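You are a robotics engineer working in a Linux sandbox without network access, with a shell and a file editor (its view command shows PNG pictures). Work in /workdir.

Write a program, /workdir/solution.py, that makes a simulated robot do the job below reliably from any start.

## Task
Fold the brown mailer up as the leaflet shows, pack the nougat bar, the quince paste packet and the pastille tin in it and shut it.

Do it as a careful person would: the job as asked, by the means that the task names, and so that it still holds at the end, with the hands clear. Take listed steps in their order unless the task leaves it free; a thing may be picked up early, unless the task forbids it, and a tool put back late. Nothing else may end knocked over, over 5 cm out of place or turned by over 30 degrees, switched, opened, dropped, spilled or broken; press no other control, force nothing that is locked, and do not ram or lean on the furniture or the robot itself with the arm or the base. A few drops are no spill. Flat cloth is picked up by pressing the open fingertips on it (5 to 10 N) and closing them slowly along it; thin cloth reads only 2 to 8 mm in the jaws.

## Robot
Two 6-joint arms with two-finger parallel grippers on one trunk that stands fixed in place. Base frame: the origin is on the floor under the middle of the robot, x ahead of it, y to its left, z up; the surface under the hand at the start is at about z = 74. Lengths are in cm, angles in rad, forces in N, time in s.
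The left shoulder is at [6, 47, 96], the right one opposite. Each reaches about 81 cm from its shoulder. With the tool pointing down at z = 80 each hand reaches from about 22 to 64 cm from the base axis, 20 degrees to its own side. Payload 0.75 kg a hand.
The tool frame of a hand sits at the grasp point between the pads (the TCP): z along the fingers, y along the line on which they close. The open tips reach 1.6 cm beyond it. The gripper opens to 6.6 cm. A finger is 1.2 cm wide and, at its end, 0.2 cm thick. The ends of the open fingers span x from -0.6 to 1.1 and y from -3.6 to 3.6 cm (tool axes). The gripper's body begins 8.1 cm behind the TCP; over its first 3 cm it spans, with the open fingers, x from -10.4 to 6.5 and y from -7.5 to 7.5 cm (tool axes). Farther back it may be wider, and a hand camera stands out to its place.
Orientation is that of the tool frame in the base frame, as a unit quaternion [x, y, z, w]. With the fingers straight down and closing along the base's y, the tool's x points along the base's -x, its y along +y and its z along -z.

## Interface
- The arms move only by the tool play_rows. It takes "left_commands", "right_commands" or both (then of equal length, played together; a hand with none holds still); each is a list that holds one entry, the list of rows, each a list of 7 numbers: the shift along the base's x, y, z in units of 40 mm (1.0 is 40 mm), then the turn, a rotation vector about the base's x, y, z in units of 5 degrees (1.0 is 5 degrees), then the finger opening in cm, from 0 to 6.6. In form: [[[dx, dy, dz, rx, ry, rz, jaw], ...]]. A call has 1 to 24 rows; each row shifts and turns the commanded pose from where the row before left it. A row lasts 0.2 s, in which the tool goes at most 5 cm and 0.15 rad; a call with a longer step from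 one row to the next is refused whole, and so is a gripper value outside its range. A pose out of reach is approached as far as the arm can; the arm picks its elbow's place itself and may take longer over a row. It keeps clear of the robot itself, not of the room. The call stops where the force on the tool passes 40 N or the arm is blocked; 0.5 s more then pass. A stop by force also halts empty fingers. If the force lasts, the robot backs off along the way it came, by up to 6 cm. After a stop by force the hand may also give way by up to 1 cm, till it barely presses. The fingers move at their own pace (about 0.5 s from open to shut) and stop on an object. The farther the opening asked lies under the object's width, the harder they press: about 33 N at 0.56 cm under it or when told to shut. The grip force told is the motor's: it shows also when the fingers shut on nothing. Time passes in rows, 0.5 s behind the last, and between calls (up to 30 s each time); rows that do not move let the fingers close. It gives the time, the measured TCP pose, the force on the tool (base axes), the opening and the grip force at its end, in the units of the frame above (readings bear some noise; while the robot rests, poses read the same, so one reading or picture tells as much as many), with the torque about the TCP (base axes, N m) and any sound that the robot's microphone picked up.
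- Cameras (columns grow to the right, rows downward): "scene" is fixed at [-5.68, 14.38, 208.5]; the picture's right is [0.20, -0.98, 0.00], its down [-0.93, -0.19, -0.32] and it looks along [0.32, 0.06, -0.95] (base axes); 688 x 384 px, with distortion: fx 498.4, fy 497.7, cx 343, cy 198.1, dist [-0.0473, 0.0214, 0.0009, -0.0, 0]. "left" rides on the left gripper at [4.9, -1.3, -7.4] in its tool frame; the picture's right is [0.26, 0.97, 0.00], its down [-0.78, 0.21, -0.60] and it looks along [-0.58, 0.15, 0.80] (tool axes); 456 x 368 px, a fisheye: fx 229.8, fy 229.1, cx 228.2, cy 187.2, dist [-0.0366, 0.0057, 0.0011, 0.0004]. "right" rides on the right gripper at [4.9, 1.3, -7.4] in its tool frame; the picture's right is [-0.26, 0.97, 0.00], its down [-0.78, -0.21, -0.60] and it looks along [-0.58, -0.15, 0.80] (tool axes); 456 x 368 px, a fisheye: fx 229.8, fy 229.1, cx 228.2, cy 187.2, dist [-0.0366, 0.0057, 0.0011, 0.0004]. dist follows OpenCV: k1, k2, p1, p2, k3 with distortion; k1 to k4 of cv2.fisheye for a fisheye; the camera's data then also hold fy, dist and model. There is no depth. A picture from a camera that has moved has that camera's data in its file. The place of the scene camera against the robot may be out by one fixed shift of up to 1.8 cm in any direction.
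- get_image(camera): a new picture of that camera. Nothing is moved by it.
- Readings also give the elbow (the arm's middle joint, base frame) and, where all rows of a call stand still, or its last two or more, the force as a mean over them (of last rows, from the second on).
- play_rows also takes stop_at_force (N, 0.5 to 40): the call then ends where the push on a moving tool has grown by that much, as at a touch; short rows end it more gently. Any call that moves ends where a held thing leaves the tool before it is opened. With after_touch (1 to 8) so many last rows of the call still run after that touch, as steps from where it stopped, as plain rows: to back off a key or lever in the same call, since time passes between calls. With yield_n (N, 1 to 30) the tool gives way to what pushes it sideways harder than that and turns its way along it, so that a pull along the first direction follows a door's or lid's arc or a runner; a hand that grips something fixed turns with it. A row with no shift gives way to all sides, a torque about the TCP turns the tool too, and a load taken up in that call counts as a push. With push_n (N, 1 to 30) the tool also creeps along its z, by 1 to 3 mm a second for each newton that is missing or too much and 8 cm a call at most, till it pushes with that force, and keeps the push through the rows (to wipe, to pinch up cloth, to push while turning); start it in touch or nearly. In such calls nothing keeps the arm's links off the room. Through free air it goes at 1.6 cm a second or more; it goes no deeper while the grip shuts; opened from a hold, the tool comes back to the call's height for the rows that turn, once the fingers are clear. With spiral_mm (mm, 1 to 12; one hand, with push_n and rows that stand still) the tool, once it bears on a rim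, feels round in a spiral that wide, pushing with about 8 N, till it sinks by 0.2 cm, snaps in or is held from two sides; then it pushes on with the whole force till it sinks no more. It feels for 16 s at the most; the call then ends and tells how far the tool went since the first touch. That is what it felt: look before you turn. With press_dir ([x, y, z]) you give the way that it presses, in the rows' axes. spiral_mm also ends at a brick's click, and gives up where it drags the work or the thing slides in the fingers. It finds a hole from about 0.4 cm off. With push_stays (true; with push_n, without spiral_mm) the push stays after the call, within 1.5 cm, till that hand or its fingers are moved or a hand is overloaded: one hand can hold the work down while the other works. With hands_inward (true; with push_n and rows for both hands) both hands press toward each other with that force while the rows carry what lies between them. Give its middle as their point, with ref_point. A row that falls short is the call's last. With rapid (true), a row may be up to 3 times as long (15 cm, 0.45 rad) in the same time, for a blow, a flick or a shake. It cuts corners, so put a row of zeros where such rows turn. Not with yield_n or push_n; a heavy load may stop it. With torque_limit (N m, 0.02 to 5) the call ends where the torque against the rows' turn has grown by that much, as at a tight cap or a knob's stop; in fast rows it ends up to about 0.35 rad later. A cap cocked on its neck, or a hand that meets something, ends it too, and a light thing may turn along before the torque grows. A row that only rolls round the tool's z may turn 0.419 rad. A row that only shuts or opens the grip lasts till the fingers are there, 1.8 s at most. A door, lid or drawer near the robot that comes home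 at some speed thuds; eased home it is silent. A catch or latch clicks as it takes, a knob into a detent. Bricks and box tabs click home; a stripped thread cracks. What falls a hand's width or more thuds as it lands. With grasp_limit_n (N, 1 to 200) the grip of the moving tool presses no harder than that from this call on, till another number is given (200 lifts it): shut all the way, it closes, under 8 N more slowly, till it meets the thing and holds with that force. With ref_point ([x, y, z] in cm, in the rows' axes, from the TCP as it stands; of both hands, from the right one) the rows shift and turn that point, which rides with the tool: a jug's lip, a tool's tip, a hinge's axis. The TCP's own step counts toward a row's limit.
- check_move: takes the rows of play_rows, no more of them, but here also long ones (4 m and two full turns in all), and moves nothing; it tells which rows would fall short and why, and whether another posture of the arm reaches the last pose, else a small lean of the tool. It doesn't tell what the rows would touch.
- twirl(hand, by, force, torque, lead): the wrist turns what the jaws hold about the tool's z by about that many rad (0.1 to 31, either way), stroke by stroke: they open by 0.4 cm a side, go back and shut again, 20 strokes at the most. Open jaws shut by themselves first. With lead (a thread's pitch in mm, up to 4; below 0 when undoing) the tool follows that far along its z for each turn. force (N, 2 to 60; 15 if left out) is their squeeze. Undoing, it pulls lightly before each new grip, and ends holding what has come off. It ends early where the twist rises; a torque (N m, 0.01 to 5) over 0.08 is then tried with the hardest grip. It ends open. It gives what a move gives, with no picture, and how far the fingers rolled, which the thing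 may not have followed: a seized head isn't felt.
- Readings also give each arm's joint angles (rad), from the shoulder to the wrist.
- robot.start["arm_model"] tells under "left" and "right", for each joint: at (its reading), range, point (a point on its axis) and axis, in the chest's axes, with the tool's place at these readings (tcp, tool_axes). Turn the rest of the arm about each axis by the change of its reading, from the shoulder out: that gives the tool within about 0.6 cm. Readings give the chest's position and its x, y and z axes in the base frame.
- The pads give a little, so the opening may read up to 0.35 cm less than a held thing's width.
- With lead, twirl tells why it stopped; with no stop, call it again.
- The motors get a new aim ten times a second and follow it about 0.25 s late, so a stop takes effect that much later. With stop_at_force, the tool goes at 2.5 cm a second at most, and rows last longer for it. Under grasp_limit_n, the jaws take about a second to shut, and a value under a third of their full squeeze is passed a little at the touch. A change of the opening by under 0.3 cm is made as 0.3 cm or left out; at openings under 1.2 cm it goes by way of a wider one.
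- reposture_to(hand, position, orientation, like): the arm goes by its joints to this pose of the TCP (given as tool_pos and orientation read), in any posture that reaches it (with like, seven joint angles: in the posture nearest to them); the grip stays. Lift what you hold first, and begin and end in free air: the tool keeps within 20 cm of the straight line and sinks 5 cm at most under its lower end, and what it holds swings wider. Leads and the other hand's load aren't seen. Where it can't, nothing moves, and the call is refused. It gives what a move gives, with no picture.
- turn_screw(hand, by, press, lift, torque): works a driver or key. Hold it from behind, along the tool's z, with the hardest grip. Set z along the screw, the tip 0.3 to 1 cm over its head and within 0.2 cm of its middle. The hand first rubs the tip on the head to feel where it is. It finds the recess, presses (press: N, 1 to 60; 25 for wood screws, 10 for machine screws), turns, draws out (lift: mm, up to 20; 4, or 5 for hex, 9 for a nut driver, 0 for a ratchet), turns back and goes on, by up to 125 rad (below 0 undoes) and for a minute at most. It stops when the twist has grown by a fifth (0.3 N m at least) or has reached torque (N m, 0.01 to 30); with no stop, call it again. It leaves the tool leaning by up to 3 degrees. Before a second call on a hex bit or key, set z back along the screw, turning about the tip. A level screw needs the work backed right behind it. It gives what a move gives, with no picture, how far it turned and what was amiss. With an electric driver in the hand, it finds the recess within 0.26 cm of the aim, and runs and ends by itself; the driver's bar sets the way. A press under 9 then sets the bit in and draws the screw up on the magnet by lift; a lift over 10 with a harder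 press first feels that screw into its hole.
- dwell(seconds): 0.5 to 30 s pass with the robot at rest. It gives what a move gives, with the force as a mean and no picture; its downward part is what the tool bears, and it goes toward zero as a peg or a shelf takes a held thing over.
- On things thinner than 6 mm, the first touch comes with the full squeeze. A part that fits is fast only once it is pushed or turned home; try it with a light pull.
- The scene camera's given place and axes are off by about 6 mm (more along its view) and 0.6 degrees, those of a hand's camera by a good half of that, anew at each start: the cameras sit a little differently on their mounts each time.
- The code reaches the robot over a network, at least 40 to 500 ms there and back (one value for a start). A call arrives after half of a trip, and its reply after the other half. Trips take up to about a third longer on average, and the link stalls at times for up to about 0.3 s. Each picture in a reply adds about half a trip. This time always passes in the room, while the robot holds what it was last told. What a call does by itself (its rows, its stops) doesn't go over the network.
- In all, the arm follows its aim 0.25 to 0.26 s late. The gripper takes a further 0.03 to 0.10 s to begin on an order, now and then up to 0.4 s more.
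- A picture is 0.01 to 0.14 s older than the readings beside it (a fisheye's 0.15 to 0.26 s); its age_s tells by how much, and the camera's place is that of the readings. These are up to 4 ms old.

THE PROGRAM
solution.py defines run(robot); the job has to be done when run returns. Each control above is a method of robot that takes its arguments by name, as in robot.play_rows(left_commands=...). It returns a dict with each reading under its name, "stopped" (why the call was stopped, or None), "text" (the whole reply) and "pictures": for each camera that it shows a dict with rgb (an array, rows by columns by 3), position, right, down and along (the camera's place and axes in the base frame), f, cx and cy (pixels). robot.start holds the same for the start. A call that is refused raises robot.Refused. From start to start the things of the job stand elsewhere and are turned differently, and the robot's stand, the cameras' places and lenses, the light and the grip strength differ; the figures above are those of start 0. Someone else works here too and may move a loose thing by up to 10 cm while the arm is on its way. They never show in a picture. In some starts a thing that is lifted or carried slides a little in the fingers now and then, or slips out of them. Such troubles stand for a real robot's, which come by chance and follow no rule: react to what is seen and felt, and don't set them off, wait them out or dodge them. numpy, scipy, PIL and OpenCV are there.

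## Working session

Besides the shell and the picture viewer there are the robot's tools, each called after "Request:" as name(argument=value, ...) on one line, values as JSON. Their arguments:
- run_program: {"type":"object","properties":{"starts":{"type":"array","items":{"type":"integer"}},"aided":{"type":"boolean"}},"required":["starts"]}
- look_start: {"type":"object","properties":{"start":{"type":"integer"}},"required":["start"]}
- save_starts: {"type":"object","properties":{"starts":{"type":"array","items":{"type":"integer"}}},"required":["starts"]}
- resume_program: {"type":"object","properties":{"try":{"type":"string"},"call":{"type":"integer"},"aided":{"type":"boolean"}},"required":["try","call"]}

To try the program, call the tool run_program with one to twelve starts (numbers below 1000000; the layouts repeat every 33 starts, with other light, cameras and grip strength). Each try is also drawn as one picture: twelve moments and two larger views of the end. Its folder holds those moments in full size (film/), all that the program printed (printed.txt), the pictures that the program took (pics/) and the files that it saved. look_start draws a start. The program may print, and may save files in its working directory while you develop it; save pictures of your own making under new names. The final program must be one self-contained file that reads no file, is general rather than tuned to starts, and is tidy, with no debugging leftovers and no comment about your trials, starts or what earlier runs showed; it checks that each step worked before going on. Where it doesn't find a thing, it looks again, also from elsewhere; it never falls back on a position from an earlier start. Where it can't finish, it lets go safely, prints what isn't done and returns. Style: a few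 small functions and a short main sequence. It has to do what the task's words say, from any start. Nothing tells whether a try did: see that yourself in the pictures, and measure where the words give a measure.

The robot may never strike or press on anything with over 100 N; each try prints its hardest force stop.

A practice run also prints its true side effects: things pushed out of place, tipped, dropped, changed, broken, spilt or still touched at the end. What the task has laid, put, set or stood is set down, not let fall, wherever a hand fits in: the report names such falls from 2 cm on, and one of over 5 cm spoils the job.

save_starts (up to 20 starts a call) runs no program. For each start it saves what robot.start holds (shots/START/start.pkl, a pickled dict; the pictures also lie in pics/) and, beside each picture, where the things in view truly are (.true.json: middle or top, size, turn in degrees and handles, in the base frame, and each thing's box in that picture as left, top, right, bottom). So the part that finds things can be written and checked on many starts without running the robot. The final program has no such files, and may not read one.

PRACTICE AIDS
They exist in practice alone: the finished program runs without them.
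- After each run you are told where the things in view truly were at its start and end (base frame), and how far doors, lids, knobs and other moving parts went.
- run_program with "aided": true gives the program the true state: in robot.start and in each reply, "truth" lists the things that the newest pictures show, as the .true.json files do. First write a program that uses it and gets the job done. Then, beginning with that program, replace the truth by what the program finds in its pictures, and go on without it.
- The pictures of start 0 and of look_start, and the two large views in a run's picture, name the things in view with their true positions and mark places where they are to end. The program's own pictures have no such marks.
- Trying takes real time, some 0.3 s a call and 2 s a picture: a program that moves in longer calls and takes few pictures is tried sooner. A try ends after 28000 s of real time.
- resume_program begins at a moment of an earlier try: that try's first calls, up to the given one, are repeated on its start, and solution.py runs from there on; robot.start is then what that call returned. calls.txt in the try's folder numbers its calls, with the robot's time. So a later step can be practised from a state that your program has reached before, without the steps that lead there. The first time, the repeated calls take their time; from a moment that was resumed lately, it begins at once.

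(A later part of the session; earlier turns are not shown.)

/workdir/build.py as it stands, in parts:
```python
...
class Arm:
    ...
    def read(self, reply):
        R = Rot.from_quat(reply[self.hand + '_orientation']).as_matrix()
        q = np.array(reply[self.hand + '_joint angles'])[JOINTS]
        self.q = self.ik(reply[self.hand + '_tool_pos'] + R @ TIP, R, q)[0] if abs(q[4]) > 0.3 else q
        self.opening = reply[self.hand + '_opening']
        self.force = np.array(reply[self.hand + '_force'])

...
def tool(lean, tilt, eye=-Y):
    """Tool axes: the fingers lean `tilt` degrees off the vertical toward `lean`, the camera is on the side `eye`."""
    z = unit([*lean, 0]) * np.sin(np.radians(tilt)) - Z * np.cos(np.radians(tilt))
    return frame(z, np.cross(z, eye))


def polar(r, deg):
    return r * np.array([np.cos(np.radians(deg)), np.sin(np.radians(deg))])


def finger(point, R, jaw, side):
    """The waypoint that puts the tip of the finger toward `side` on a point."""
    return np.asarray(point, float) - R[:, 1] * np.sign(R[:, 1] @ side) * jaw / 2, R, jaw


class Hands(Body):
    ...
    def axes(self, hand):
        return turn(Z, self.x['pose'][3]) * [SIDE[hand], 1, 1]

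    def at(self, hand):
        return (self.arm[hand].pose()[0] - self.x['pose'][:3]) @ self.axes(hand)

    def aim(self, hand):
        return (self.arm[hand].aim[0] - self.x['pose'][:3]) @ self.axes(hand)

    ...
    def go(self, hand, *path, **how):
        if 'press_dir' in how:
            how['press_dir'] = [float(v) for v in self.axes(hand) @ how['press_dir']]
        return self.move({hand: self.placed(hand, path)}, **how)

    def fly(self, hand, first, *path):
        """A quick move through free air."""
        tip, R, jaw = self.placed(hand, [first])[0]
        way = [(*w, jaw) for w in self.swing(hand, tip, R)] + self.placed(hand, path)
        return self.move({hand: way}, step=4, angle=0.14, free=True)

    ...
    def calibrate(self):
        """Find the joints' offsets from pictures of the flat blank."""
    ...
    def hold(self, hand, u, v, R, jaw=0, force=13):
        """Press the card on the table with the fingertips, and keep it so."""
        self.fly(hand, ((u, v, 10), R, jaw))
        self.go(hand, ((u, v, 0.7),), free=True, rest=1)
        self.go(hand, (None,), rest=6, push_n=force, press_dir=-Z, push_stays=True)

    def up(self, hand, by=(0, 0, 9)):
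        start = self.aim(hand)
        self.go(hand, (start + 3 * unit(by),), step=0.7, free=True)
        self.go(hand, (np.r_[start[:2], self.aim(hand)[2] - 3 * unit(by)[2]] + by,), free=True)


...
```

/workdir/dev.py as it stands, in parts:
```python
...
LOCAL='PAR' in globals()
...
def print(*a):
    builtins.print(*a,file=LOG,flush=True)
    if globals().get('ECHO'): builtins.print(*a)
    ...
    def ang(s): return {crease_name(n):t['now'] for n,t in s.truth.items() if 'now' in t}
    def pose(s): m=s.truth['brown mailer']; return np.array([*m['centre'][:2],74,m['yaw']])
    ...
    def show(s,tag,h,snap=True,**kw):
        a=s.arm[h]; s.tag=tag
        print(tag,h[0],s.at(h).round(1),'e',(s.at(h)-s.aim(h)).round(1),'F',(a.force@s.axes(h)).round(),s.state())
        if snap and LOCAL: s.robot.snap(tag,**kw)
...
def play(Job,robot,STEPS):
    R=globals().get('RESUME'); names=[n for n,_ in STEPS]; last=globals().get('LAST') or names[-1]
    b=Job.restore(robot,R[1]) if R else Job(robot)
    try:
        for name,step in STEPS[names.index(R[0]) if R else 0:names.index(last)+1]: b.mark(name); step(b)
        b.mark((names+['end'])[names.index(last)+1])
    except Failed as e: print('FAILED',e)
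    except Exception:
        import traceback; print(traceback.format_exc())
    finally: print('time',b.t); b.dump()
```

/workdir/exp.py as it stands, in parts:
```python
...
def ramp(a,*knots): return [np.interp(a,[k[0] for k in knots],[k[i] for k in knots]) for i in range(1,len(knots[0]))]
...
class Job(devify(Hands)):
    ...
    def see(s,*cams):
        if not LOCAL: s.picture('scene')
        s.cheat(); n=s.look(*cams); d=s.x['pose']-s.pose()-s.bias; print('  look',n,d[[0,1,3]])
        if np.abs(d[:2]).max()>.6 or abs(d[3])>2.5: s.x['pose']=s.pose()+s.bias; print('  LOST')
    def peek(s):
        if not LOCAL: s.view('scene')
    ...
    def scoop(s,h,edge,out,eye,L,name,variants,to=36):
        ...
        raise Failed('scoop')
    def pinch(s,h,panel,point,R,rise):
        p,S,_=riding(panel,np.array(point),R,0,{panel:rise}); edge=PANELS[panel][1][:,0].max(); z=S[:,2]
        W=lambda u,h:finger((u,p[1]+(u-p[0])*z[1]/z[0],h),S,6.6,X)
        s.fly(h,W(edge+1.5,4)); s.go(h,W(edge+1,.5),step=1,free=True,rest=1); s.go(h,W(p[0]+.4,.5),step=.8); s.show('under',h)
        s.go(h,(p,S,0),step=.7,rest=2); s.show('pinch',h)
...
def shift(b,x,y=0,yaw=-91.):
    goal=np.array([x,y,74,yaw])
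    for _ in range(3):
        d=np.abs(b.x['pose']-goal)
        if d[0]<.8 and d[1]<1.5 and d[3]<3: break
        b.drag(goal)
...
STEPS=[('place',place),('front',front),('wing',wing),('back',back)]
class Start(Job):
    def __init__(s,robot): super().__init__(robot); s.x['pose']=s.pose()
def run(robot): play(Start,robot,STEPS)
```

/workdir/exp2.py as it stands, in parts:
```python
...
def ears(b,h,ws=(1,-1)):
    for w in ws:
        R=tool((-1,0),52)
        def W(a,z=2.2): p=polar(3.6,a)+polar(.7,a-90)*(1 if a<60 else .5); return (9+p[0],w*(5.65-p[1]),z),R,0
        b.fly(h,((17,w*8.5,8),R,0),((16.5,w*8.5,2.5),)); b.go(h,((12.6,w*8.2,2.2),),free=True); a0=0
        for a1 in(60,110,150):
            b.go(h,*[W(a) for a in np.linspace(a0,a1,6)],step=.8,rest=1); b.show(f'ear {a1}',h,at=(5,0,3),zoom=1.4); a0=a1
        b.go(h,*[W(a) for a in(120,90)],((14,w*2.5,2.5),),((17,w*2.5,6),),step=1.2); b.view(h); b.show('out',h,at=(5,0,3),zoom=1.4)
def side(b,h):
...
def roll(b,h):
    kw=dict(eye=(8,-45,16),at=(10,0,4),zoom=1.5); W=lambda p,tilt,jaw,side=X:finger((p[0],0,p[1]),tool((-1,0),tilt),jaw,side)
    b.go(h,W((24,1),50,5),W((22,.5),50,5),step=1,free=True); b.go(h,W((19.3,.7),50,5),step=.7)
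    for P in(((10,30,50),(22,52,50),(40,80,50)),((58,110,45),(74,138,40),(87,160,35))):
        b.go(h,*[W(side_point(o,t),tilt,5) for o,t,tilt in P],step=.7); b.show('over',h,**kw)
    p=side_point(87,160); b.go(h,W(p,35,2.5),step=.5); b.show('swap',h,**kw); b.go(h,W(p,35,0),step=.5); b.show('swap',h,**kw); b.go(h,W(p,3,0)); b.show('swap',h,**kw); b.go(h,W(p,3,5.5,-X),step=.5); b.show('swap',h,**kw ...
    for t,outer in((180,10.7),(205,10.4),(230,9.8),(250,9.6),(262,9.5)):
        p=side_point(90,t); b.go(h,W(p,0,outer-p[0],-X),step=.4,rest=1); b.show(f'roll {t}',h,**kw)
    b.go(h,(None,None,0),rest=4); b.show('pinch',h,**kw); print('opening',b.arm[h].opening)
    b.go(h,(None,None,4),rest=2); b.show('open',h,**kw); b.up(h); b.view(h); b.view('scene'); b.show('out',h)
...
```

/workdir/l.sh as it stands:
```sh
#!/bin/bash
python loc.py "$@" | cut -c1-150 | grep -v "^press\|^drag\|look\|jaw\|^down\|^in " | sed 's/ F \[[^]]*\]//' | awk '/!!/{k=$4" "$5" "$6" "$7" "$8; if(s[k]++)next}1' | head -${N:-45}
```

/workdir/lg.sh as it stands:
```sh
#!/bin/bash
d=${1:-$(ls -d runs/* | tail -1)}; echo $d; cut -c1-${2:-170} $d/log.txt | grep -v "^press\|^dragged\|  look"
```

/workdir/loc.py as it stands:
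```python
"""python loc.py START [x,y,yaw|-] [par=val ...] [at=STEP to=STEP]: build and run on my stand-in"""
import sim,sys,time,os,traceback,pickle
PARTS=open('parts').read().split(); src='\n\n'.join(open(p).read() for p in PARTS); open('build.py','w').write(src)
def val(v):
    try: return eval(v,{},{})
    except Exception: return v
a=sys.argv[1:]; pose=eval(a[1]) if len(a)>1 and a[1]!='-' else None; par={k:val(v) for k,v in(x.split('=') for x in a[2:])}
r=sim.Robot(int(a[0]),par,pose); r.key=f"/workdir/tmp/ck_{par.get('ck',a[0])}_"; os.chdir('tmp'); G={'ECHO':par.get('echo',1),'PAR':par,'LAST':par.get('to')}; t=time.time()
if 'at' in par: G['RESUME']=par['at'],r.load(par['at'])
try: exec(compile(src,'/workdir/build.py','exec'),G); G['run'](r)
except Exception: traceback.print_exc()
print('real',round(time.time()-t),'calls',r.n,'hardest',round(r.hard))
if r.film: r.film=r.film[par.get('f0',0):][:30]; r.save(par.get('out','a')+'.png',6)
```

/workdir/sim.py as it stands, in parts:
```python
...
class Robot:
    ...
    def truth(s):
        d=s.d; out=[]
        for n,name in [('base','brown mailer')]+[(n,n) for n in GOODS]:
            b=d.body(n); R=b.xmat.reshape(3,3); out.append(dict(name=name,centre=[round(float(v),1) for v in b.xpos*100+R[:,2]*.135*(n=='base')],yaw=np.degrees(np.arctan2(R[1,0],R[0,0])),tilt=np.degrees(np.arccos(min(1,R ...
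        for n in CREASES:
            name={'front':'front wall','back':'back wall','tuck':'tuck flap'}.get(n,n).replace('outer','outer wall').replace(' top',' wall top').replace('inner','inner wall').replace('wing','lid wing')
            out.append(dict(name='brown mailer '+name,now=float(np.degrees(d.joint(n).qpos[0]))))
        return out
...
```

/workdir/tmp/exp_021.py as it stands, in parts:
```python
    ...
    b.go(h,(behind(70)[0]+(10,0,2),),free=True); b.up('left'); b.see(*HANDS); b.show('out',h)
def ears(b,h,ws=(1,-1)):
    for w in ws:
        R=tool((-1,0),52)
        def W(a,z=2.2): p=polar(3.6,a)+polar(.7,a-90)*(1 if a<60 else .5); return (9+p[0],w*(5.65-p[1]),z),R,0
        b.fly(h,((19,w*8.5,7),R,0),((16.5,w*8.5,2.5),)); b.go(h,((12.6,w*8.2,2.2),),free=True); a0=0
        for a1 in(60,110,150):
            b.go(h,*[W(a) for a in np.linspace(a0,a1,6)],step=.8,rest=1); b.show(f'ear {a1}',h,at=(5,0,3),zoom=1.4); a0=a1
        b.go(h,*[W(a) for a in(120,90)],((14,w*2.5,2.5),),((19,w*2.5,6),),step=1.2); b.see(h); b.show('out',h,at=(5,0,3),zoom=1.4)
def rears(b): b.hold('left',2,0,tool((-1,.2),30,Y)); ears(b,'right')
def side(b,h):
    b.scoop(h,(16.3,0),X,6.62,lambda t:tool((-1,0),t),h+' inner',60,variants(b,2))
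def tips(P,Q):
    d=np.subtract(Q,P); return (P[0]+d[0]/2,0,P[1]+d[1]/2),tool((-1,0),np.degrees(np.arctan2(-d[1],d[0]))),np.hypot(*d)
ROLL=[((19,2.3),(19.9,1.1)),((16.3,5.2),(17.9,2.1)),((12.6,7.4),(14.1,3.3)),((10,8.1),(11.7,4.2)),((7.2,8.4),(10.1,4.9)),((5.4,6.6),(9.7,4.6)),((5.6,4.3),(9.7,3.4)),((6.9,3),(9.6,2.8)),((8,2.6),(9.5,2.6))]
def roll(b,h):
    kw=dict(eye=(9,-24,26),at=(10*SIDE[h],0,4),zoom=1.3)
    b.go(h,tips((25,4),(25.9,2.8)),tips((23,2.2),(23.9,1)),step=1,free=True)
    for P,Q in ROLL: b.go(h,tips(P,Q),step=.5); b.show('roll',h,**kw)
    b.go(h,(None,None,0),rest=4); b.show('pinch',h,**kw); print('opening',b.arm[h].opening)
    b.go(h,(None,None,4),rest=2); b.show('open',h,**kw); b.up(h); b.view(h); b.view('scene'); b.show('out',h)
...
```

```bash
cd /workdir && for s in 72 92 26 105 125; do ./lg.sh runs/022_start$s 190 | grep -v "^down\|^off\|^calib" | sed 's/ F \[[^]]*\]//'; done
```

```text
runs/022_start72
== place call 0 t 0
== front call 30 t 43.9
hold l [-0.7  2.8  0.6] e [-0.7  0.5  0. ] box[-0.6  0.4 -0.4] 
in 3.47 r [  4.9 -10.    0.3] e [-0.1 -0.6 -0.1] box[-0.6 -0.1 -0.1] 
lift (8, 9, 'j') 0.0 r [ 4.7 -8.2  4.8] e [-0.3 -0.  -0.8] box[-1.4 -0.1 -2.1] 
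in 1.97 r [  4.7 -10.4   0.2] e [-0.3 -1.  -0.2] box[-0.7 -0.2 -0.8] 
lift (8, 13, 'j') 0.0 r [ 5.2 -8.5  4.3] e [ 0.2 -0.3 -1.3] box[-1.3 -0.2 -1.8] 
in 4.58 r [ 4.9 -9.6  0.4] e [-0.1  0.  -0. ] box[-0.3 -0.2 -0.1] 
lift (8, 9, 'f') 4.4 r [ 4.4 -0.2  6.4] e [-0.6  0.   0.8] box[-0.6 -0.2 -1.1] 
in 3.41 r [  4.7 -10.1   0.5] e [-0.3 -0.7 -0.2] box[-0.4 -0.2 -0.1] 
lift (12, 10, 'j') 0.0 r [ 4.8 -8.1  5.1] e [-0.2  0.  -0.7] box[-1.  -0.3 -2.1] 
STOP stopped in row 4 (right hand): the force on the tool passed its limit at 40 N (the readings are from after the stop); the commanded pose is now the measured one
in 5.47 r [ 4.7 -9.5  0.5] e [0. 0. 0.] box[-0.3 -0.2 -0.5] 
lift (8, 13, 'f') 4.43 r [ 4.8 -0.5  5. ] e [-0.2 -0.  -0.6] box[-1.8 -0.6 -5.5] 
FAILED scoop
time 146.5
runs/022_start92
== place call 0 t 0
== front call 31 t 37.7
hold l [-0.5  2.4  0.3] e [-0.5  0.1  0. ] box[-0.2  0.2  0.2] 
in 3.14 r [  4.9 -10.3   0.3] e [-0.1 -1.  -0.1] box[-0.3  0.   0.3] 
lift (8, 9, 'j') 0.0 r [ 4.9 -8.   4.9] e [-0.1  0.1 -0.7] box[-1.5  0.  -0.7] 
in 2.39 r [  4.7 -10.7   0.3] e [-0.3 -1.3 -0.2] box[-0.3 -0.1  0.6] 
lift (8, 13, 'j') 0.0 r [ 5.  -8.1  4.6] e [-0.  0. -1.] box[-1.2 -0.1 -1.4] 
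in 4.48 r [ 4.9 -9.7  0.4] e [-0.1  0.  -0. ] box[-0.2 -0.1  0.4] 
lift (8, 9, 'f') 4.36 r [ 4.5 -1.6  7. ] e [-0.5  0.   1.4] box[-0.6 -0.1 -0.6] 
in 2.78 r [  4.6 -10.4   0.6] e [-0.4 -1.  -0.1] box[-0.4 -0.  -0.5] 
lift (12, 10, 'j') 0.0 r [ 4.6 -8.1  5.3] e [-0.4  0.1 -0.6] box[-0.5 -0.  -1.5] 
in 4.58 r [ 4.9 -9.8  0.4] e [-0.1  0.  -0. ] box[-0.1 -0.1  0.2] 
lift (8, 13, 'f') 4.37 r [4.4 1.5 6.9] e [-0.6 -0.   1.4] box[-0.5 -0.2 -0.8] 
FAILED scoop
time 120.9
runs/022_start26
== place call 0 t 0
== front call 31 t 37.9
hold l [-0.7  2.6  0.3] e [-0.7  0.3  0. ] box[-0.4  0.6  0.3] 
in 2.61 r [ 5.  -9.9  0.3] e [-0.  -0.5 -0.2] box[-0.8  0.  -1.2] 
lift (8, 9, 'j') 0.0 r [ 4.7 -7.9  5. ] e [-0.3  0.3 -0.7] box[-1.3  0.  -1.2] 
in 3.18 r [  4.9 -10.2   0.3] e [-0.1 -0.8 -0.1] box[-0.4 -0.1  1. ] 
lift (8, 13, 'j') 0.0 r [ 5.1 -8.2  4.5] e [ 0.1 -0.1 -1. ] box[-1.2 -0.2 -1. ] 
in 4.56 r [ 5.1 -9.9  0.3] e [ 0.1 -0.  -0. ] box[-0.  -0.1  0.3] 
lift (8, 9, 'f') 4.55 r [ 4.5 -6.9  4.3] e [-0.5  0.  -1.2] box[-1.  -0.4 -0.7] F=45
under r [ 5.1 -8.6  0.7] e [ 0.1 -0.2  0. ] box[-0.  -0.2  0.8] F=15
front 95 r [ 5.5 -4.   5.5] e [-0.1 -0.5 -0.4] box[-0.  -0.2  0.8] F=89
front 141 r [ 5.5 -1.   4.4] e [-0.2 -0.6  0.6] box[-0.2 -0.3 -1.2] F=129
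dwelt 20 r [ 5.4 -0.7  4.4] e [-0.2 -0.3  0.6] box[-0.3 -0.4 -2.2] F=130
front 70 r [ 5.6 -5.5  5.8] e [ 0.  -0.2 -0.2] box[-0.3 -0.4 -2.2] F=77
out r [ 5.8 -3.8 14.5] e [-0.5  0.2  0.1] box[ 0.1 -0.   0.2] F=77
== wing call 88 t 130.3
hold l [ 1.6 14.9  0.4] e [-0.4  0.4  0. ] box[-0.4  0.4  0.3] F=76?
in 3.41 r [12.1 19.   0.6] e [ 0.7  0.4 -0.4] box[-0.3  0.2 -0.6] F=76?
lift (20, 6, 'j') 0.0 r [10.  18.8  5.4] e [-0.3  0.2 -0.3] box[-0.5  0.5 -1.6] Rw=20 F=76?
== back call 127 t 181.6
hold l [-0.5 -2.1  0.3] e [-0.5  0.3  0. ] box[ 1.3  0.4 -1.1] Rw=20 F=76
under r [ 8.2 16.4  2.7] e [ 0.2 -0.  -0.3] box[-0.2  0.   0.6] Rw=25 F=76
pinch r [ 9.8 15.9  1. ] e [ 0.  -0.4 -0.4] box[-0.2  0.1  1.6] Rw=39 F=76
back 72 r [11.   7.7  9.9] e [ 1.  -0.4 -0.6] box[-0.2  0.6  5.6] B=68 Rw=20 F=76 lid=5
back 110 r [11.4  4.2 10.4] e [ 1.3  0.2 -0. ] box[0.  0.9 9.6] B=89 Rw=17 F=76 lid=-11
back 146 r [10.8  0.4  9.2] e [ 0.8 -0.4  1.3] box[ 0.   0.9 10.6] B=124 Rw=14 F=76 lid=-46
dwelt 40 r [10.9 -0.   8.8] e [ 0.9 -0.8  0.8] box[-0.1  1.1 10.6] B=131 Rw=14 F=76 lid=-55
out r [16.1  8.4 12.9] e [ 0.7 -0.5 -0.3] box[-0.2  0.1  0.7] B=69 Rw=21 F=76 lid=-26
== end call 156 t 255.9
time 255.9
runs/022_start105
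== place call 0 t 0
== front call 30 t 38.0
hold l [-0.7  2.6  0.5] e [-0.7  0.3  0. ] box[-0.5  0.3 -0.4] 
in 2.66 r [  4.6 -10.    0.3] e [-0.4 -0.6 -0.1] box[-1.  -0.1 -0.2] 
lift (8, 13, 'j') 0.0 r [ 4.8 -8.2  4.8] e [-0.2 -0.  -0.7] box[-1.8 -0.  -2.2] 
in 4.62 r [ 4.7 -9.8  0.4] e [-0.3  0.  -0. ] box[-0.2 -0.1 -1.1] 
lift (8, 9, 'f') 4.4 r [ 4.4 -1.8  6.6] e [-0.6 -0.   1.1] box[-1.2 -0.2 -2.1] 
in 3.53 r [  4.6 -10.4   0.6] e [-0.4 -1.  -0.2] box[-0.   0.1 -1.5] 
lift (12, 10, 'j') 0.0 r [ 4.9 -8.4  4.5] e [-0.1 -0.2 -1.4] box[-0.5  0.  -2.5] 
in 4.65 r [ 4.8 -9.6  0.4] e [-0.2  0.  -0. ] box[-0.3 -0.2  0.2] 
lift (8, 13, 'f') 4.4 r [4.4 1.5 6.5] e [-0.6 -0.   1. ] box[-0.7 -0.3 -0.8] 
in 4.2 r [  4.7 -10.    0.6] e [-0.3 -0.6 -0.1] box[-0.1 -0.3  0.1] 
lift (8, 9, 'j') 1.46 r [ 4.8 -9.1  5. ] e [-0.2 -1.  -0.8] box[-0.2 -0.3  0.1] F=47
under r [ 5.1 -8.5  0.8] e [ 0.1 -0.1 -0.2] box[ 0.3  0.1 -0. ] F=20
front 95 r [ 5.4 -4.1  4.9] e [-0.3 -0.5 -0.9] box[ 0.3  0.1 -0. ] F=95
front 141 r [ 4.7 -1.1  4.7] e [-0.9 -0.7  0.9] box[ -0.4  -0.7 -10. ] F=116
dwelt 45 r [ 4.7 -0.8  4.7] e [-0.9 -0.4  0.9] box[ -0.5  -0.8 -11. ] F=117
front 70 r [ 5.6 -5.5  5. ] e [ 0.1 -0.2 -0.9] box[ -0.5  -0.8 -11. ] F=69
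out r [ 5.9 -4.4 14.1] e [-0.4  0.2  0.1] box[-0.1 -0.1 -0.6] F=69
== wing call 107 t 191.9
hold l [ 1.3 15.   0.6] e [-0.7  0.5  0. ] box[-0.5  0.2 -0.1] F=67?
in 3.14 r [12.1 19.1  0.8] e [ 0.9  0.5 -0.1] box[-0.2 -0.1 -0.7] F=67? Rw=2
lift (12, 4, 'j') 0.08 r [10.  19.   5.3] e [-0.1  0.4 -0.3] box[-0.3 -0.  -1.7] F=67?
in 3.33 r [11.9 19.1  0.4] e [ 0.7  0.5 -0.2] box[-0.2  0.  -1.8] F=67?
lift (12, 6, 'j') 0.0 r [10.1 18.8  4.6] e [-0.   0.2 -0.7] box[-0.4  0.2 -2.8] F=67? Rw=6
== back call 166 t 274.6
hold l [-0.8 -2.   0.6] e [-0.8  0.4  0. ] box[ 2.   0.1 -2.1] F=67 Rw=6
under r [ 8.5 16.5  2.9] e [ 0.4  0.1 -0.2] box[-0.  -0.3 -0.1] F=67 B=2 Rw=19
pinch r [ 9.7 16.   1.1] e [-0.  -0.3 -0.3] box[-0.  -0.2  1.9] F=67 Rw=39
back 72 r [10.3  8.1 10.5] e [ 0.3 -0.1 -0. ] box[-0.1  0.1  4.9] F=67 B=67 Rw=20 lid=6
back 110 r [10.8  4.6 11. ] e [0.8 0.7 0.6] box[-0.   0.3 10.9] F=67 B=87 Rw=16 lid=-9
back 146 r [10.1  1.1 10.1] e [0.1 0.3 2.2] box[-0.   0.4 10.9] F=67 B=121 Rw=13 lid=-42
dwelt 20 r [10.2  0.7  9.7] e [ 0.2 -0.   1.8] box[-0.1  0.4 10.9] F=67 B=126 Rw=13 lid=-50
out r [16.1  9.6 13.5] e [0.4 0.2 0.4] box[-0.   0.  -0.9] F=67 B=65 Rw=18 lid=-24
== end call 194 t 330.6
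time 330.6
runs/022_start125
== place call 0 t 0
== front call 31 t 39.3
hold l [-0.7  2.7  0.3] e [-0.7  0.4  0. ] box[-0.5  0.7 -0.2] 
in 4.52 r [ 4.7 -9.5  0.3] e [-0.3 -0.   0. ] box[-0.4 -0.   1. ] 
lift (8, 9, 'f') 4.39 r [ 4.3 -0.8  6.8] e [-0.7 -0.   1.3] box[-1.5 -0.  -2. ] 
in 2.65 r [ 4.6 -9.2  1. ] e [-0.4  0.2  0.3] box[-0.4 -0.1  0.4] 
lift (12, 10, 'j') 0.0 r [ 4.8 -8.1  5.1] e [-0.2  0.1 -0.7] box[-0.4 -0.1  0.4] 
in 4.64 r [ 4.8 -9.6  0.3] e [-0.2  0.  -0. ] box[-0.2 -0.1  0.8] 
lift (8, 13, 'f') 4.45 r [ 4.2 -3.6  6.1] e [-0.8 -0.   0.7] box[-1.8 -0.6 -1.2] F=72
under r [ 5.  -8.4  0.8] e [ 0.  -0.  -0.2] box[-0.  -0.1  0.1] F=26
front 95 r [ 5.5 -3.9  5.1] e [-0.1 -0.4 -0.7] box[-0.  -0.1  0.1] F=92
STOP stopped in row 10 (right hand): the force on the tool passed its limit at 40 N (the readings are from after the stop); the commanded pose is now the measured one
front 141 r [ 5.3 -0.8  4.7] e [0. 0. 0.] box[-0.4 -0.4 -1.9] F=126
dwelt 10 r [ 5.3 -1.   4.6] e [-0.  -0.1 -0. ] box[-0.4 -0.3 -1.9] F=124
front 70 r [ 5.  -5.   5.6] e [-0.6  0.4 -0.3] box[-1.5 -0.7 -3.9] F=73
out r [ 5.3 -7.1 15. ] e [-0.1  0.2  0.1] box[-0.  -0.2  0.4] F=73
== wing call 88 t 127.5
hold l [ 1.8 15.2  0.5] e [-0.2  0.7  0. ] box[-0.8  0.1  0.6] F=72?
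in 3.04 r [12.1 19.2  0.3] e [ 0.8  0.6 -0.2] box[-0.4  0.1 -1.3] F=72?
lift (12, 6, 'j') 0.0 r [10.3 18.6  5.1] e [ 0.2  0.  -0.1] box[-0.5  0.1 -2.3] F=72? Rw=4
in 3.29 r [12.  18.9  0.3] e [ 0.7  0.3 -0.2] box[-0.2 -0.1 -0.9] F=72? Rw=4
lift (12, 8, 'j') 0.43 r [11.  19.1  4.3] e [ 0.9  0.5 -0.9] box[-0.3  0.1 -1.9] F=72? Rw=55
== back call 147 t 208.3
hold l [-0.9 -2.3  0.3] e [-0.9  0.1  0. ] box[ 0.4  1.5 -2.1] F=72 Rw=24
under r [ 8.1 16.5  3.1] e [0.1 0.1 0. ] box[-0.1 -0.1  0.3] F=72 Rw=29
pinch r [ 9.8 16.1  1.1] e [ 0.  -0.2 -0.3] box[-0.2 -0.   1.3] F=72 Rw=40
back 72 r [10.6  7.9 10.2] e [ 0.6 -0.2 -0.3] box[-0.1  0.4  3.3] F=72 B=70 Rw=23 lid=3
back 110 r [11.   4.2 10.7] e [1.  0.3 0.2] box[0.1 0.7 7.3] F=72 B=92 Rw=20 lid=-14
back 146 r [10.5  0.5  8.9] e [ 0.5 -0.3  0.9] box[0.1 0.7 7.3] F=72 B=133 Rw=18 lid=-60
dwelt 60 r [10.5  0.1  8.5] e [ 0.4 -0.6  0.5] box[0.1 0.7 7.3] Rbe=-5 F=72 B=137 Rw=18 Lbe=-5 lid=-64
out r [16.3  7.7 13.1] e [ 0.4 -0.4 -0. ] box[-0.  -0.   0.7] F=72 B=73 Rw=23 lid=-31
== end call 176 t 304.3
time 304.3
```

```bash
cd /workdir && cp exp.py tmp/exp_022.py
python - <<'E'
s=open('exp.py').read()
old=open('tmp/exp_021.py').read()
ears=old[old.index('def ears('):old.index('def side(')]
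roll=old[old.index('def tips('):old.index("STEPS=[")]
s=s[:s.index('STEPS=[')]+ears+'''def side(b,h): b.scoop(h,(22.92,0),X,-Y,6.62,h+' inner',[(20,4,'j'),(20,6,'j'),(30,4,'j'),(14,3,'j'),(14,4,'j'),(20,3,'j')],60)
'''+roll+'''STEPS=[('place',place),('front',front),('wing',wing),('back',back),('end',lambda b:None),('rears',rears),('rside',lambda b:side(b,'right')),('rroll',lambda b:roll(b,'right'))]
'''+s[s.index('class Start'):]
open('exp.py','w').write(s)
E
sed -i "s/(names+\['end'\])/(names+['last'])/" dev.py
time N=80 ./l.sh 6 - at=end
```

```text
== end call 103 t 188.8
== rears call 103 t 188.8
FAILED the left hand cannot reach [35.  5. 77.] 0.0 [ 0.86  0.58  1.82  0.8   0.41 -3.04]
time 191.8
real 1 calls 1 hardest 16
real	0m3.443s
user	0m1.607s
sys	0m0.201s
```

View /workdir/tmp/a.png

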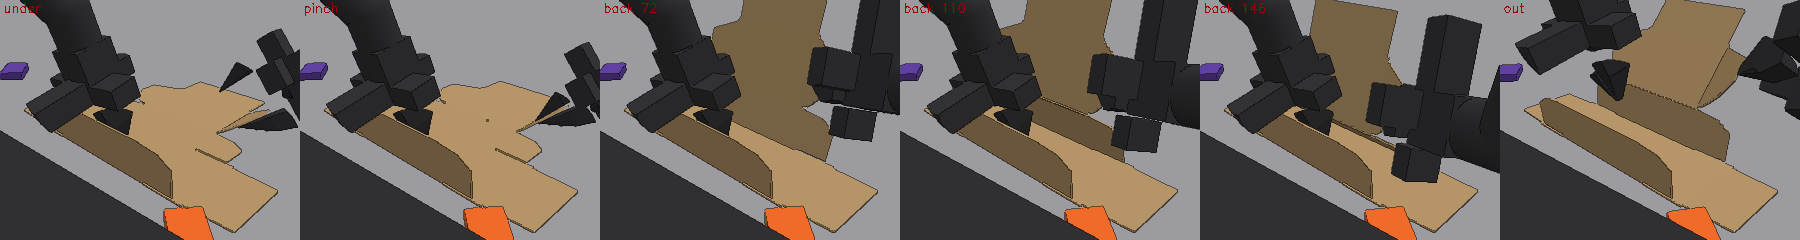

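```bash
cd /workdir && sed -i "s/def rears(b): b.hold('left',2,0,tool((-1,.2),30,Y))/def rears(b): b.hold('left',3.5,1,tool((-1,.6),27,(.2,1,0)),0,17)/" exp.py && time N=80 ./l.sh 6 - at=end
```

```text
== end call 103 t 188.8
== rears call 103 t 188.8
ear 60 r [11.1  3.   2.3] e [0.  0.3 0.1] box[-0.2  0.4  0.3] F=86 B=93 lid=-35 Rbe=63 Rw=28
ear 110 r [8.1 2.2 2.2] e [ 0.   0.1 -0. ] box[-0.2  0.4  0.3] F=85 B=93 lid=-34 Rbe=115 Rw=28
ear 150 r [6.1 3.5 2.2] e [ 0.  -0.1 -0. ] box[-0.2  0.4  0.3] F=85 B=81 lid=-36 Rbe=150 Rw=33
out r [18.7  2.2  5.9] e [ 0.  -0.  -0.1] box[0.1 0.  0.1] F=85 B=80 lid=-36 Rbe=87 Rw=33
   !! call 12: near right eye / platform 1
   !! call 14: left rail touches left front ear
ear 60 r [11.2 -2.8  2.1] e [ 0.1 -0.1 -0.1] box[0.1 0.  0. ] F=92 B=80 lid=-36 Rfe=59 Lfe=-5 Rbe=87 Rw=33
ear 110 r [ 8.3 -2.1  2.1] e [ 0.2  0.1 -0.1] box[0.1 0.  0. ] F=92 B=80 lid=-36 Rfe=104 Lfe=-5 Rbe=87 Rw=33
ear 150 r [ 6.2 -3.3  2.2] e [0.2 0.2 0. ] box[ 0.1 -0.1  0. ] F=89 B=80 lid=-37 Rfe=146 Rbe=87 Rw=32
out r [19.3 -2.3  5.9] e [ 0.2  0.1 -0.1] box[ 0.1 -0.  -0.3] F=87 B=80 lid=-37 Rfe=84 Rbe=87 Rw=32
== rside call 122 t 225.6
lift (20, 4, 'j') 0.0 r [17.2  0.1  8.1] e [0.2 0.1 0.1] box[ 0.1 -0.1  0.1] F=87 B=80 lid=-37 Rt=2 Ri=21 Rfe=84 Rbe=87 Rw=32
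off r [21.3  0.   2.9] e [0. 0. 0.] box[ 0.1 -0.   0. ] F=87 B=80 lid=-37 Rt=2 Ri=21 Rfe=84 Rbe=87 Rw=32
== rroll call 133 t 245.5
roll r [19.3  0.1  1.9] e [-0.2  0.1  0.2] box[ 0.1 -0.   0. ] F=87 B=80 lid=-37 Ro=5 Rt=11 Ri=37 Rfe=84 Rbe=87 Rw=32
roll r [17.   0.1  3.9] e [-0.1  0.1  0.3] box[ 0.1 -0.   0. ] F=87 B=80 lid=-37 Ro=21 Rt=23 Ri=44 Rfe=84 Rbe=87 Rw=32
roll r [13.1  0.   5.9] e [-0.2  0.   0.5] box[ 0.1 -0.   0. ] F=87 B=80 lid=-37 Ro=50 Rt=31 Ri=41 Rfe=84 Rbe=86 Rw=32
roll r [10.6  0.   6.7] e [-0.3  0.   0.6] box[ 0.1 -0.   0. ] F=86 B=80 lid=-37 Ro=70 Rt=28 Ri=37 Rfe=87 Rbe=86 Rw=32
roll r [ 8.4 -0.   7.1] e [-0.2 -0.   0.5] box[ 0.1 -0.   0. ] F=86 B=80 lid=-37 Ro=90 Rt=22 Ri=30 Rfe=90 Rbe=90 Rw=32
roll r [7.3 0.  6.2] e [-0.3  0.   0.6] box[ 0.1 -0.   0. ] F=86 B=80 lid=-37 Ro=91 Rt=45 Ri=42 Rfe=90 Rbe=91 Rw=32
roll r [7.3 0.2 4.8] e [-0.3  0.2  0.9] box[ 0.1 -0.   0. ] F=86 B=80 lid=-37 Ro=91 Rt=67 Ri=49 Rfe=90 Rbe=94 Rw=32
   !! call 39: near left rail / right rail 0
roll r [8.  0.2 4.1] e [-0.2  0.2  1.2] box[ 0.1 -0.  -0. ] F=86 B=81 lid=-37 Ro=91 Rt=72 Ri=71 Rfe=91 Rbe=94 Rw=32
roll r [8.6 0.3 3.9] e [-0.2  0.3  1.3] box[ 0.1 -0.  -0. ] F=86 B=81 lid=-37 Ro=91 Rt=71 Ri=96 Rfe=92 Rbe=93 Rw=32
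   !! call 41: right d405 touches right wing
TEXT [' a click']
pinch r [8.9 0.3 3.8] e [0.2 0.3 1.2] box[ 0.  -0.1 -0. ] F=86 B=83 lid=-37 Ro=91 Rt=81 Ri=100 Rfe=90 Rbe=90 Rw=30
opening 0.83
open r [8.4 0.4 3.2] e [-0.3  0.4  0.6] box[ 0.  -0.1 -0. ] F=86 B=82 lid=-38 Ro=89 Rt=80 Ri=98 Rfe=89 Rbe=89 Rw=28
out r [ 8.8 -0.1 11.6] e [ 0.  -0.1  0. ] box[ 0.  -0.1 -0. ] F=86 B=82 lid=-38 Ro=89 Rt=79 Ri=98 Rfe=89 Rbe=89 Rw=28
== last call 149 t 272.1
time 272.1
real 24 calls 46 hardest 31
real	0m25.319s
user	0m20.326s
sys	0m0.146s
```

View /workdir/tmp/a.png

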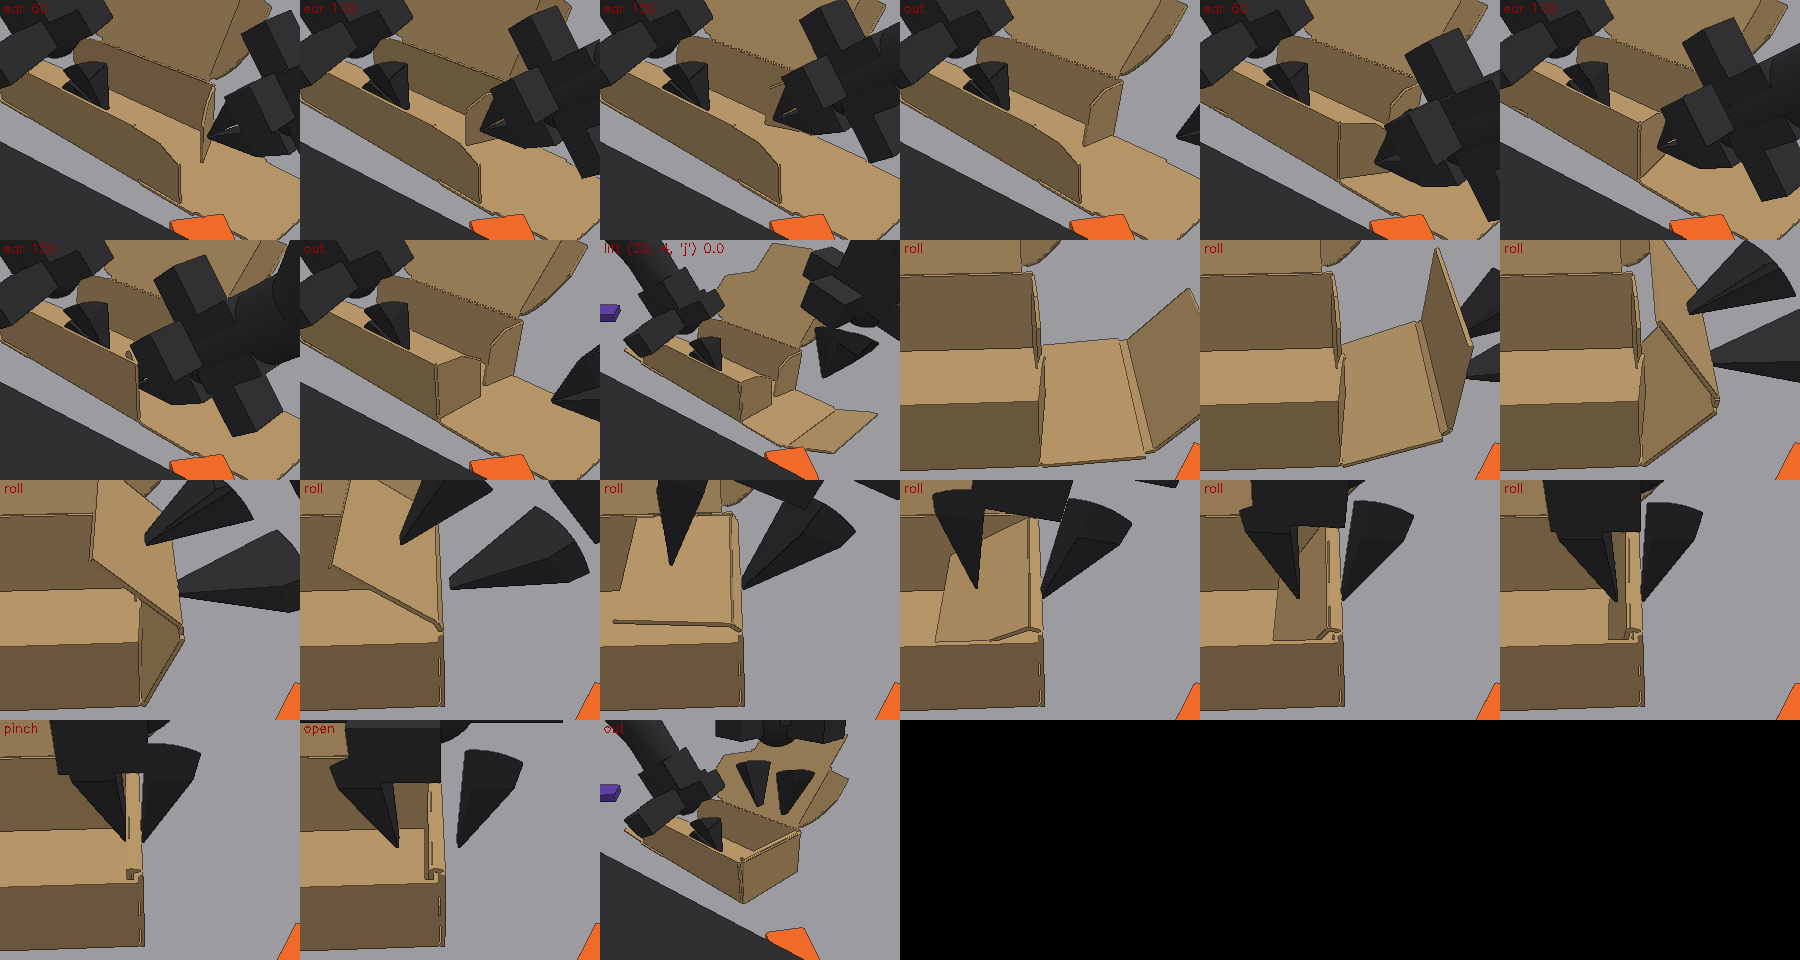

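```bash
cd /workdir && python - <<'E'
s=open('exp.py').read()
s=s.replace("b.hold('left',3.5,1,tool((-1,.6),27,(.2,1,0)),0,17)","b.hold('left',4.5,1,tool((-1,.6),30,(.2,1,0)),0,18)")
s=s.replace("((6.9,3),(9.6,2.8)),((8,2.6),(9.5,2.6))]","((6.9,3),(9.6,2.5)),((8,2.7),(9.5,2.5))]")
s=s.replace("""        R=tool((-1,0),52)
        def W(a,z=2.2): p=polar(3.6,a)+polar(.7,a-90)*(1 if a<60 else .5); return (9+p[0],w*(5.65-p[1]),z),R,0
        b.fly(h,((19,w*8.5,7),R,0),((16.5,w*8.5,2.5),)); b.go(h,((12.6,w*8.2,2.2),),free=True); a0=0
        for a1 in(60,110,150):
            b.go(h,*[W(a) for a in np.linspace(a0,a1,6)],step=.8,rest=1); b.show(f'ear {a1}',h,at=(5,0,3),zoom=1.4); a0=a1
""","""        def W(a,z=2.2): p=polar(3.6,a)+polar(.7,a-90)*(1 if a<60 else .5); return (9+p[0],w*(5.65-p[1]),z),tool((-1,min(0,w)*ramp(a,(0,.25),(70,0))[0]),52),0
        b.fly(h,((19,w*8,7),*W(0)[1:]),((16.5,w*8,2.5),)); b.go(h,((12.6,w*7.8,2.2),),free=True); a0=0
        for a1 in(60,110,142):
            b.go(h,*[W(a) for a in np.linspace(a0,a1,6)],step=.8,rest=1); b.peek(); b.show(f'ear {a1}',h,at=(5,0,3),zoom=1.4); a0=a1
""")
s=s.replace("for P,Q in ROLL: b.go(h,tips(P,Q),step=.5); b.show","for P,Q in ROLL: b.go(h,tips(P,Q),step=.5); b.peek(); b.show")
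s=s.replace("b.go(h,(None,None,0),rest=4); b.show('pinch',h,**kw)","b.go(h,(None,None,0),rest=4); b.peek(); b.show('pinch',h,**kw)")
# position-mode scoop with random parameters
s=s.replace("    def pinch(s,h,panel","""    def lift(s,h,edge,out,eye,L,tilt,pre,more,speed,down,H,N=0,first=False):
        R=tool(-out[:2],tilt,eye); W=lambda r,z,jaw=6.6:finger(np.r_[edge,z]+r*out,R,jaw,out); jaw0=6.6 if tilt<35 else 4
        if first: s.fly(h,W(1,6,jaw0))
        s.go(h,W(.6,1.6,jaw0),W(.5,.3,jaw0),step=1,free=True); s.go(h,(None,),rest=3,push_n=2,press_dir=-Z)
        z0=s.aim(h)[2]-W(0,0,jaw0)[0][2]; jaw=jaw0-2*(.5+pre)/np.cos(np.radians(tilt))*(tilt<35)
        if tilt>=35: jaw=jaw0
        s.go(h,W(-pre,z0-down,jaw),step=.3,rest=2); tip=lambda:s.at(h)+(s.axes(h).T@s.arm[h].pose()[1][:,1])*np.sign((s.axes(h).T@s.arm[h].pose()[1][:,1])@out)*s.arm[h].opening/2
        t0=tip(); slid=((s.pose()+s.bias-s.x['pose'])[:3]@s.axes(h))@out
        zs=np.r_[np.arange(-down,1.2,speed),np.linspace(1.2,H,2+int((H-1.2)/max(speed,.3)))]
        s.go(h,*[W(-pre-more*np.clip(z/1.2,0,1)-(L-np.sqrt(L*L-max(0,z-.4)**2)),z0+z,0 if N else jaw) for z in zs[1:]],**({'grasp_limit_n':N} if N else {}))
        t1=tip(); return W,f'{tilt} {pre} {more} {speed} {down} {N} | in {(t0-np.r_[edge,0])@out:.2f} slid {slid:.1f} end {(t1-np.r_[edge,0])@out:.2f} dz {t1[2]-t0[2]:.2f}'
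    def trials(s,h,edge,out,eye,L,name,tilts,n,H):
        rng=np.random.default_rng(s.seed+s.calls); c=lambda *a:a[rng.integers(len(a))]
        for k in range(n):
            W,text=s.lift(h,edge,out,eye,L,c(*tilts),c(.3,.6,.9),c(0,.5),c(.12,.3),c(0,.3),H,c(0,0,0,3),k==0)
            if k==0 or H>3: s.peek()
            A=s.ang(); a=A[name]+(A[h+' top']+2*A[h+' outer'] if 'inner' in name else 0); print('T',name[:7],H,text,f'A {a:.1f}',f"({A[h+' outer']:.0f})" if 'inner' in name else '')
            z=max(1.8,s.at(h)[2]-1); s.go(h,W(1.3,z,6.6 if s.arm[h].jaw!=4 else 4),W(1.3,1.6,6.6),step=1.2,free=True,grasp_limit_n=200)
            s.x['pose']=s.pose()+s.bias; A=s.ang()
            if A[name]>(2.5 if H<3 else 4): print('set',A[name]); return True
    def pinch(s,h,panel""")
s=s.replace("class Start(Job)","""def tests(b):
    print('calib',b.calibrate(),b.x['pose']-b.pose()); b.bias=b.x['pose']-b.pose(); b.seed=int(abs(b.bias[3])*1e4); h='right'; n=PAR.get('n',2) if LOCAL else 18
    if b.truth['nougat bar']['centre'][1]>40:
        shift(b,42.5,4,-84); b.hold('left',-2,2.3,tool((-1,.2),36,-Y),0,20); b.show('hold','left',False); b.fly(h,((6,-12,8),tool((0,1),10,-X),6.6)); b.see(h); b.bias=b.x['pose']-b.pose(); print(b.bias)
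        b.trials(h,(4,-12.1),-Y,-X,6.45,'front',(10,15,21),n,1.75) or b.trials(h,(4,-12.1),-Y,-X,6.45,'front',(15,21),n//3,3.8)
    else:
        shift(b,35,3,-97); b.hold('left',2,14.5,tool((-1,.6),34),0,15); b.show('hold','left',False); b.fly(h,((15,18,6),tool((-1,0),25),6.6)); b.see(h); b.bias=b.x['pose']-b.pose(); print(b.bias)
        b.trials(h,(13.9,18.6),X,-Y,5.65,'right wing',(14,25,42),n-3,1.55) or b.trials(h,(13.9,18.6),X,-Y,5.65,'right wing',(14,25,42),n//3,3.6); b.up('left',(0,-6,10)); b.hold('left',2,0,tool((-1,.4),25),0,18)
    b.up(h); b.fly(h,((22,0,6),tool((-1,0),25),6.6)); b.see(h); b.bias=b.x['pose']-b.pose()
    b.trials(h,(22.92,0),X,-Y,6.62,'right inner',(14,25,42),n//3,5.5)
if 'TESTS' in (PAR if LOCAL else ['TESTS']): FIRST=[('tests',tests)]
else: FIRST=STEPS
class Start(Job)""").replace("def run(robot): play(Start,robot,STEPS)","def run(robot): play(Start,robot,STEPS if robot.start['time_s']>1 or LOCAL and 'at' in PAR else FIRST)")
open('exp.py','w').write(s)
d=open('dev.py').read()
d=d.replace("R=globals().get('RESUME');","R=globals().get('RESUME') if LOCAL or robot.start['time_s']>1 else None;")
open('dev.py','w').write(d)
E
N=80 ./l.sh 6 - at=end | grep "!!\|FAIL\|click\|^out\|Err"; N=80 ./l.sh 6 - TESTS=1 n=4 ck=t;  N=80 ./l.sh 26 - TESTS=1 n=6 ck=t
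```

```text
   !! call 3: left rail touches left front ear
   !! call 3: left out of reach [ 0.87  0.63  1.94  0.98  0.12 -3.08]
out r [22.2  0.8  5.9] e [ 0.  -0.1 -0.1] box[0.1 0.  0.1] F=83 B=81 lid=-37 Rbe=75 Rw=32
out r [25.6 -9.6  6. ] e [0. 0. 0.] box[0. 0. 0.] F=80 B=78 lid=-37 Rbe=75 Rw=32
   !! call 43: near left finger1 / right finger1 2
   !! call 45: near left motor / right finger1 0
FAILED the right hand cannot reach [38. 10. 78.] 1.0 [1.01 1.2  0.45 0.14 1.33 0.82]
== tests call 0 t 0
calib 1121 [0.04 0.26 0.   0.36]
   !! call 14: force in row 7
STOP force in row 7
  LOST
hold l [-3.1  2.9  0.4] e [-1.1  0.6  0. ] box[-0.6  0.8 -0.2] 
[0.04 0.28 0.   0.18]
   !! call 36: near left eye / right finger1 2
T front 1.75 10 0.9 0.5 0.3 0.3 0 | in -0.22 slid -0.3 end -0.54 dz 1.19 A 10.3 
T front 1.75 21 0.9 0.5 0.12 0 0 | in -0.08 slid -0.1 end -0.53 dz 0.91 A 10.1 
T front 1.75 21 0.6 0.5 0.12 0.3 0 | in 0.00 slid 0.0 end -0.28 dz 0.90 A 10.4 
T front 1.75 21 0.9 0 0.3 0.3 0 | in -0.08 slid -0.1 end -0.24 dz 0.97 A 10.5 
T front 3.8 21 0.9 0 0.12 0 0 | in -0.29 slid -0.3 end -1.17 dz 3.29 A 29.9 
set 11.084232109466718
T right i 5.5 25 0.3 0 0.3 0.3 3 | in -0.06 slid -0.1 end -2.78 dz 5.20 A 0.0 (0)
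== last call 73 t 131.4
time 131.4
real 56 calls 73 hardest 42
== tests call 0 t 0
calib 1133 [0.09 0.12 0.   0.04]
hold l [ 1.4 15.4  0.4] e [-0.6  0.9  0. ] box[-0.6  0.6  0.4] 
[ 0.12  0.07 -0.   -0.04]
T right w 1.55 25 0.6 0 0.3 0 0 | in -0.16 slid -0.0 end -0.26 dz 1.09 A 10.8 
   !! call 35: force in row 3
STOP force in row 3
T right w 1.55 42 0.9 0.5 0.3 0 0 | in -0.05 slid 0.0 end -1.34 dz 1.38 A 22.2 
set 7.504546958209403
T right i 5.5 14 0.9 0 0.3 0 0 | in -0.10 slid -0.1 end -2.99 dz 5.57 A 55.3 (-0)
set 18.31118746500907
== last call 53 t 89.4
time 89.4
real 34 calls 53 hardest 45
```

```bash
cd /workdir && sed -i "s/b.hold('left',4.5,1,tool((-1,.6),30,(.2,1,0)),0,18)/b.hold('left',4.5,-1.2,tool((-1,.15),30,-Y),0,18)/" exp.py && N=80 ./l.sh 6 - at=end | grep "!!\|FAIL\|click\|^out\|Err"
```

```text
   !! call 3: left d405 touches left wing
out r [18.7  2.   5.9] e [-0.  -0.1 -0.1] box[0.2 0.  0.1] F=85 B=79 lid=-40 Rbe=81 Rw=28 Lw=-2
   !! call 15: force in row 0
out r [18.8 -2.8  6.6] e [-0.8  0.6  0.6] box[0.1 0.  0. ] F=80 B=78 lid=-37 Rfe=87 Rbe=81 Rw=28
   !! call 43: left d405 touches lid
out r [ 8.7 -0.  11.6] e [-0. -0.  0.] box[ -0.8 -11.6   0.8] F=80 B=78 lid=-36 Ro=31 Rt=15 Ri=24 Rfe=86 Rbe=81 Rw=28
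```

```bash
cd /workdir && N=14 ./l.sh 6 - at=end to=rears
```

```text
== end call 103 t 188.8
== rears call 103 t 188.8
   !! call 3: left d405 touches left wing
ear 60 r [11.   2.8  2.3] e [-0.1  0.1  0.1] box[-0.1  0.4 -0.2] F=85 B=81 lid=-40 Rbe=68 Rw=28 Lw=-3
ear 110 r [8.1 2.1 2.2] e [-0. -0. -0.] box[-0.1  0.4 -0.2] F=85 B=80 lid=-40 Rbe=112 Rw=28 Lw=-2
ear 142 r [6.4 3.  2. ] e [ 0.1 -0.2 -0.2] box[-0.1  0.3 -0.2] F=85 B=80 lid=-40 Rbe=141 Rw=28 Lw=-2
out r [18.7  2.   5.9] e [-0.  -0.1 -0.1] box[0.2 0.  0.1] F=85 B=79 lid=-40 Rbe=81 Rw=28 Lw=-2
   !! call 15: force in row 0
STOP force in row 0
ear 60 r [13.2 -7.6  2.1] e [0. 0. 0.] box[ 0.1 -0.2  0.9] F=85 B=79 lid=-39 Rfe=6 Rbe=81 Rw=28
ear 110 r [ 7.3 -1.9  2.7] e [-0.8  0.3  0.5] box[-0.5 -0.5 -3.4] F=85 B=78 lid=-37 Rfe=119 Rbe=81 Rw=28
ear 142 r [ 5.5 -2.8  2.9] e [-0.9  0.4  0.7] box[-0.5 -0.5 -3.3] F=81 B=78 lid=-37 Rfe=150 Rbe=81 Rw=28
out r [18.8 -2.8  6.6] e [-0.8  0.6  0.6] box[0.1 0.  0. ] F=80 B=78 lid=-37 Rfe=87 Rbe=81 Rw=28
== rside call 123 t 231.1
```

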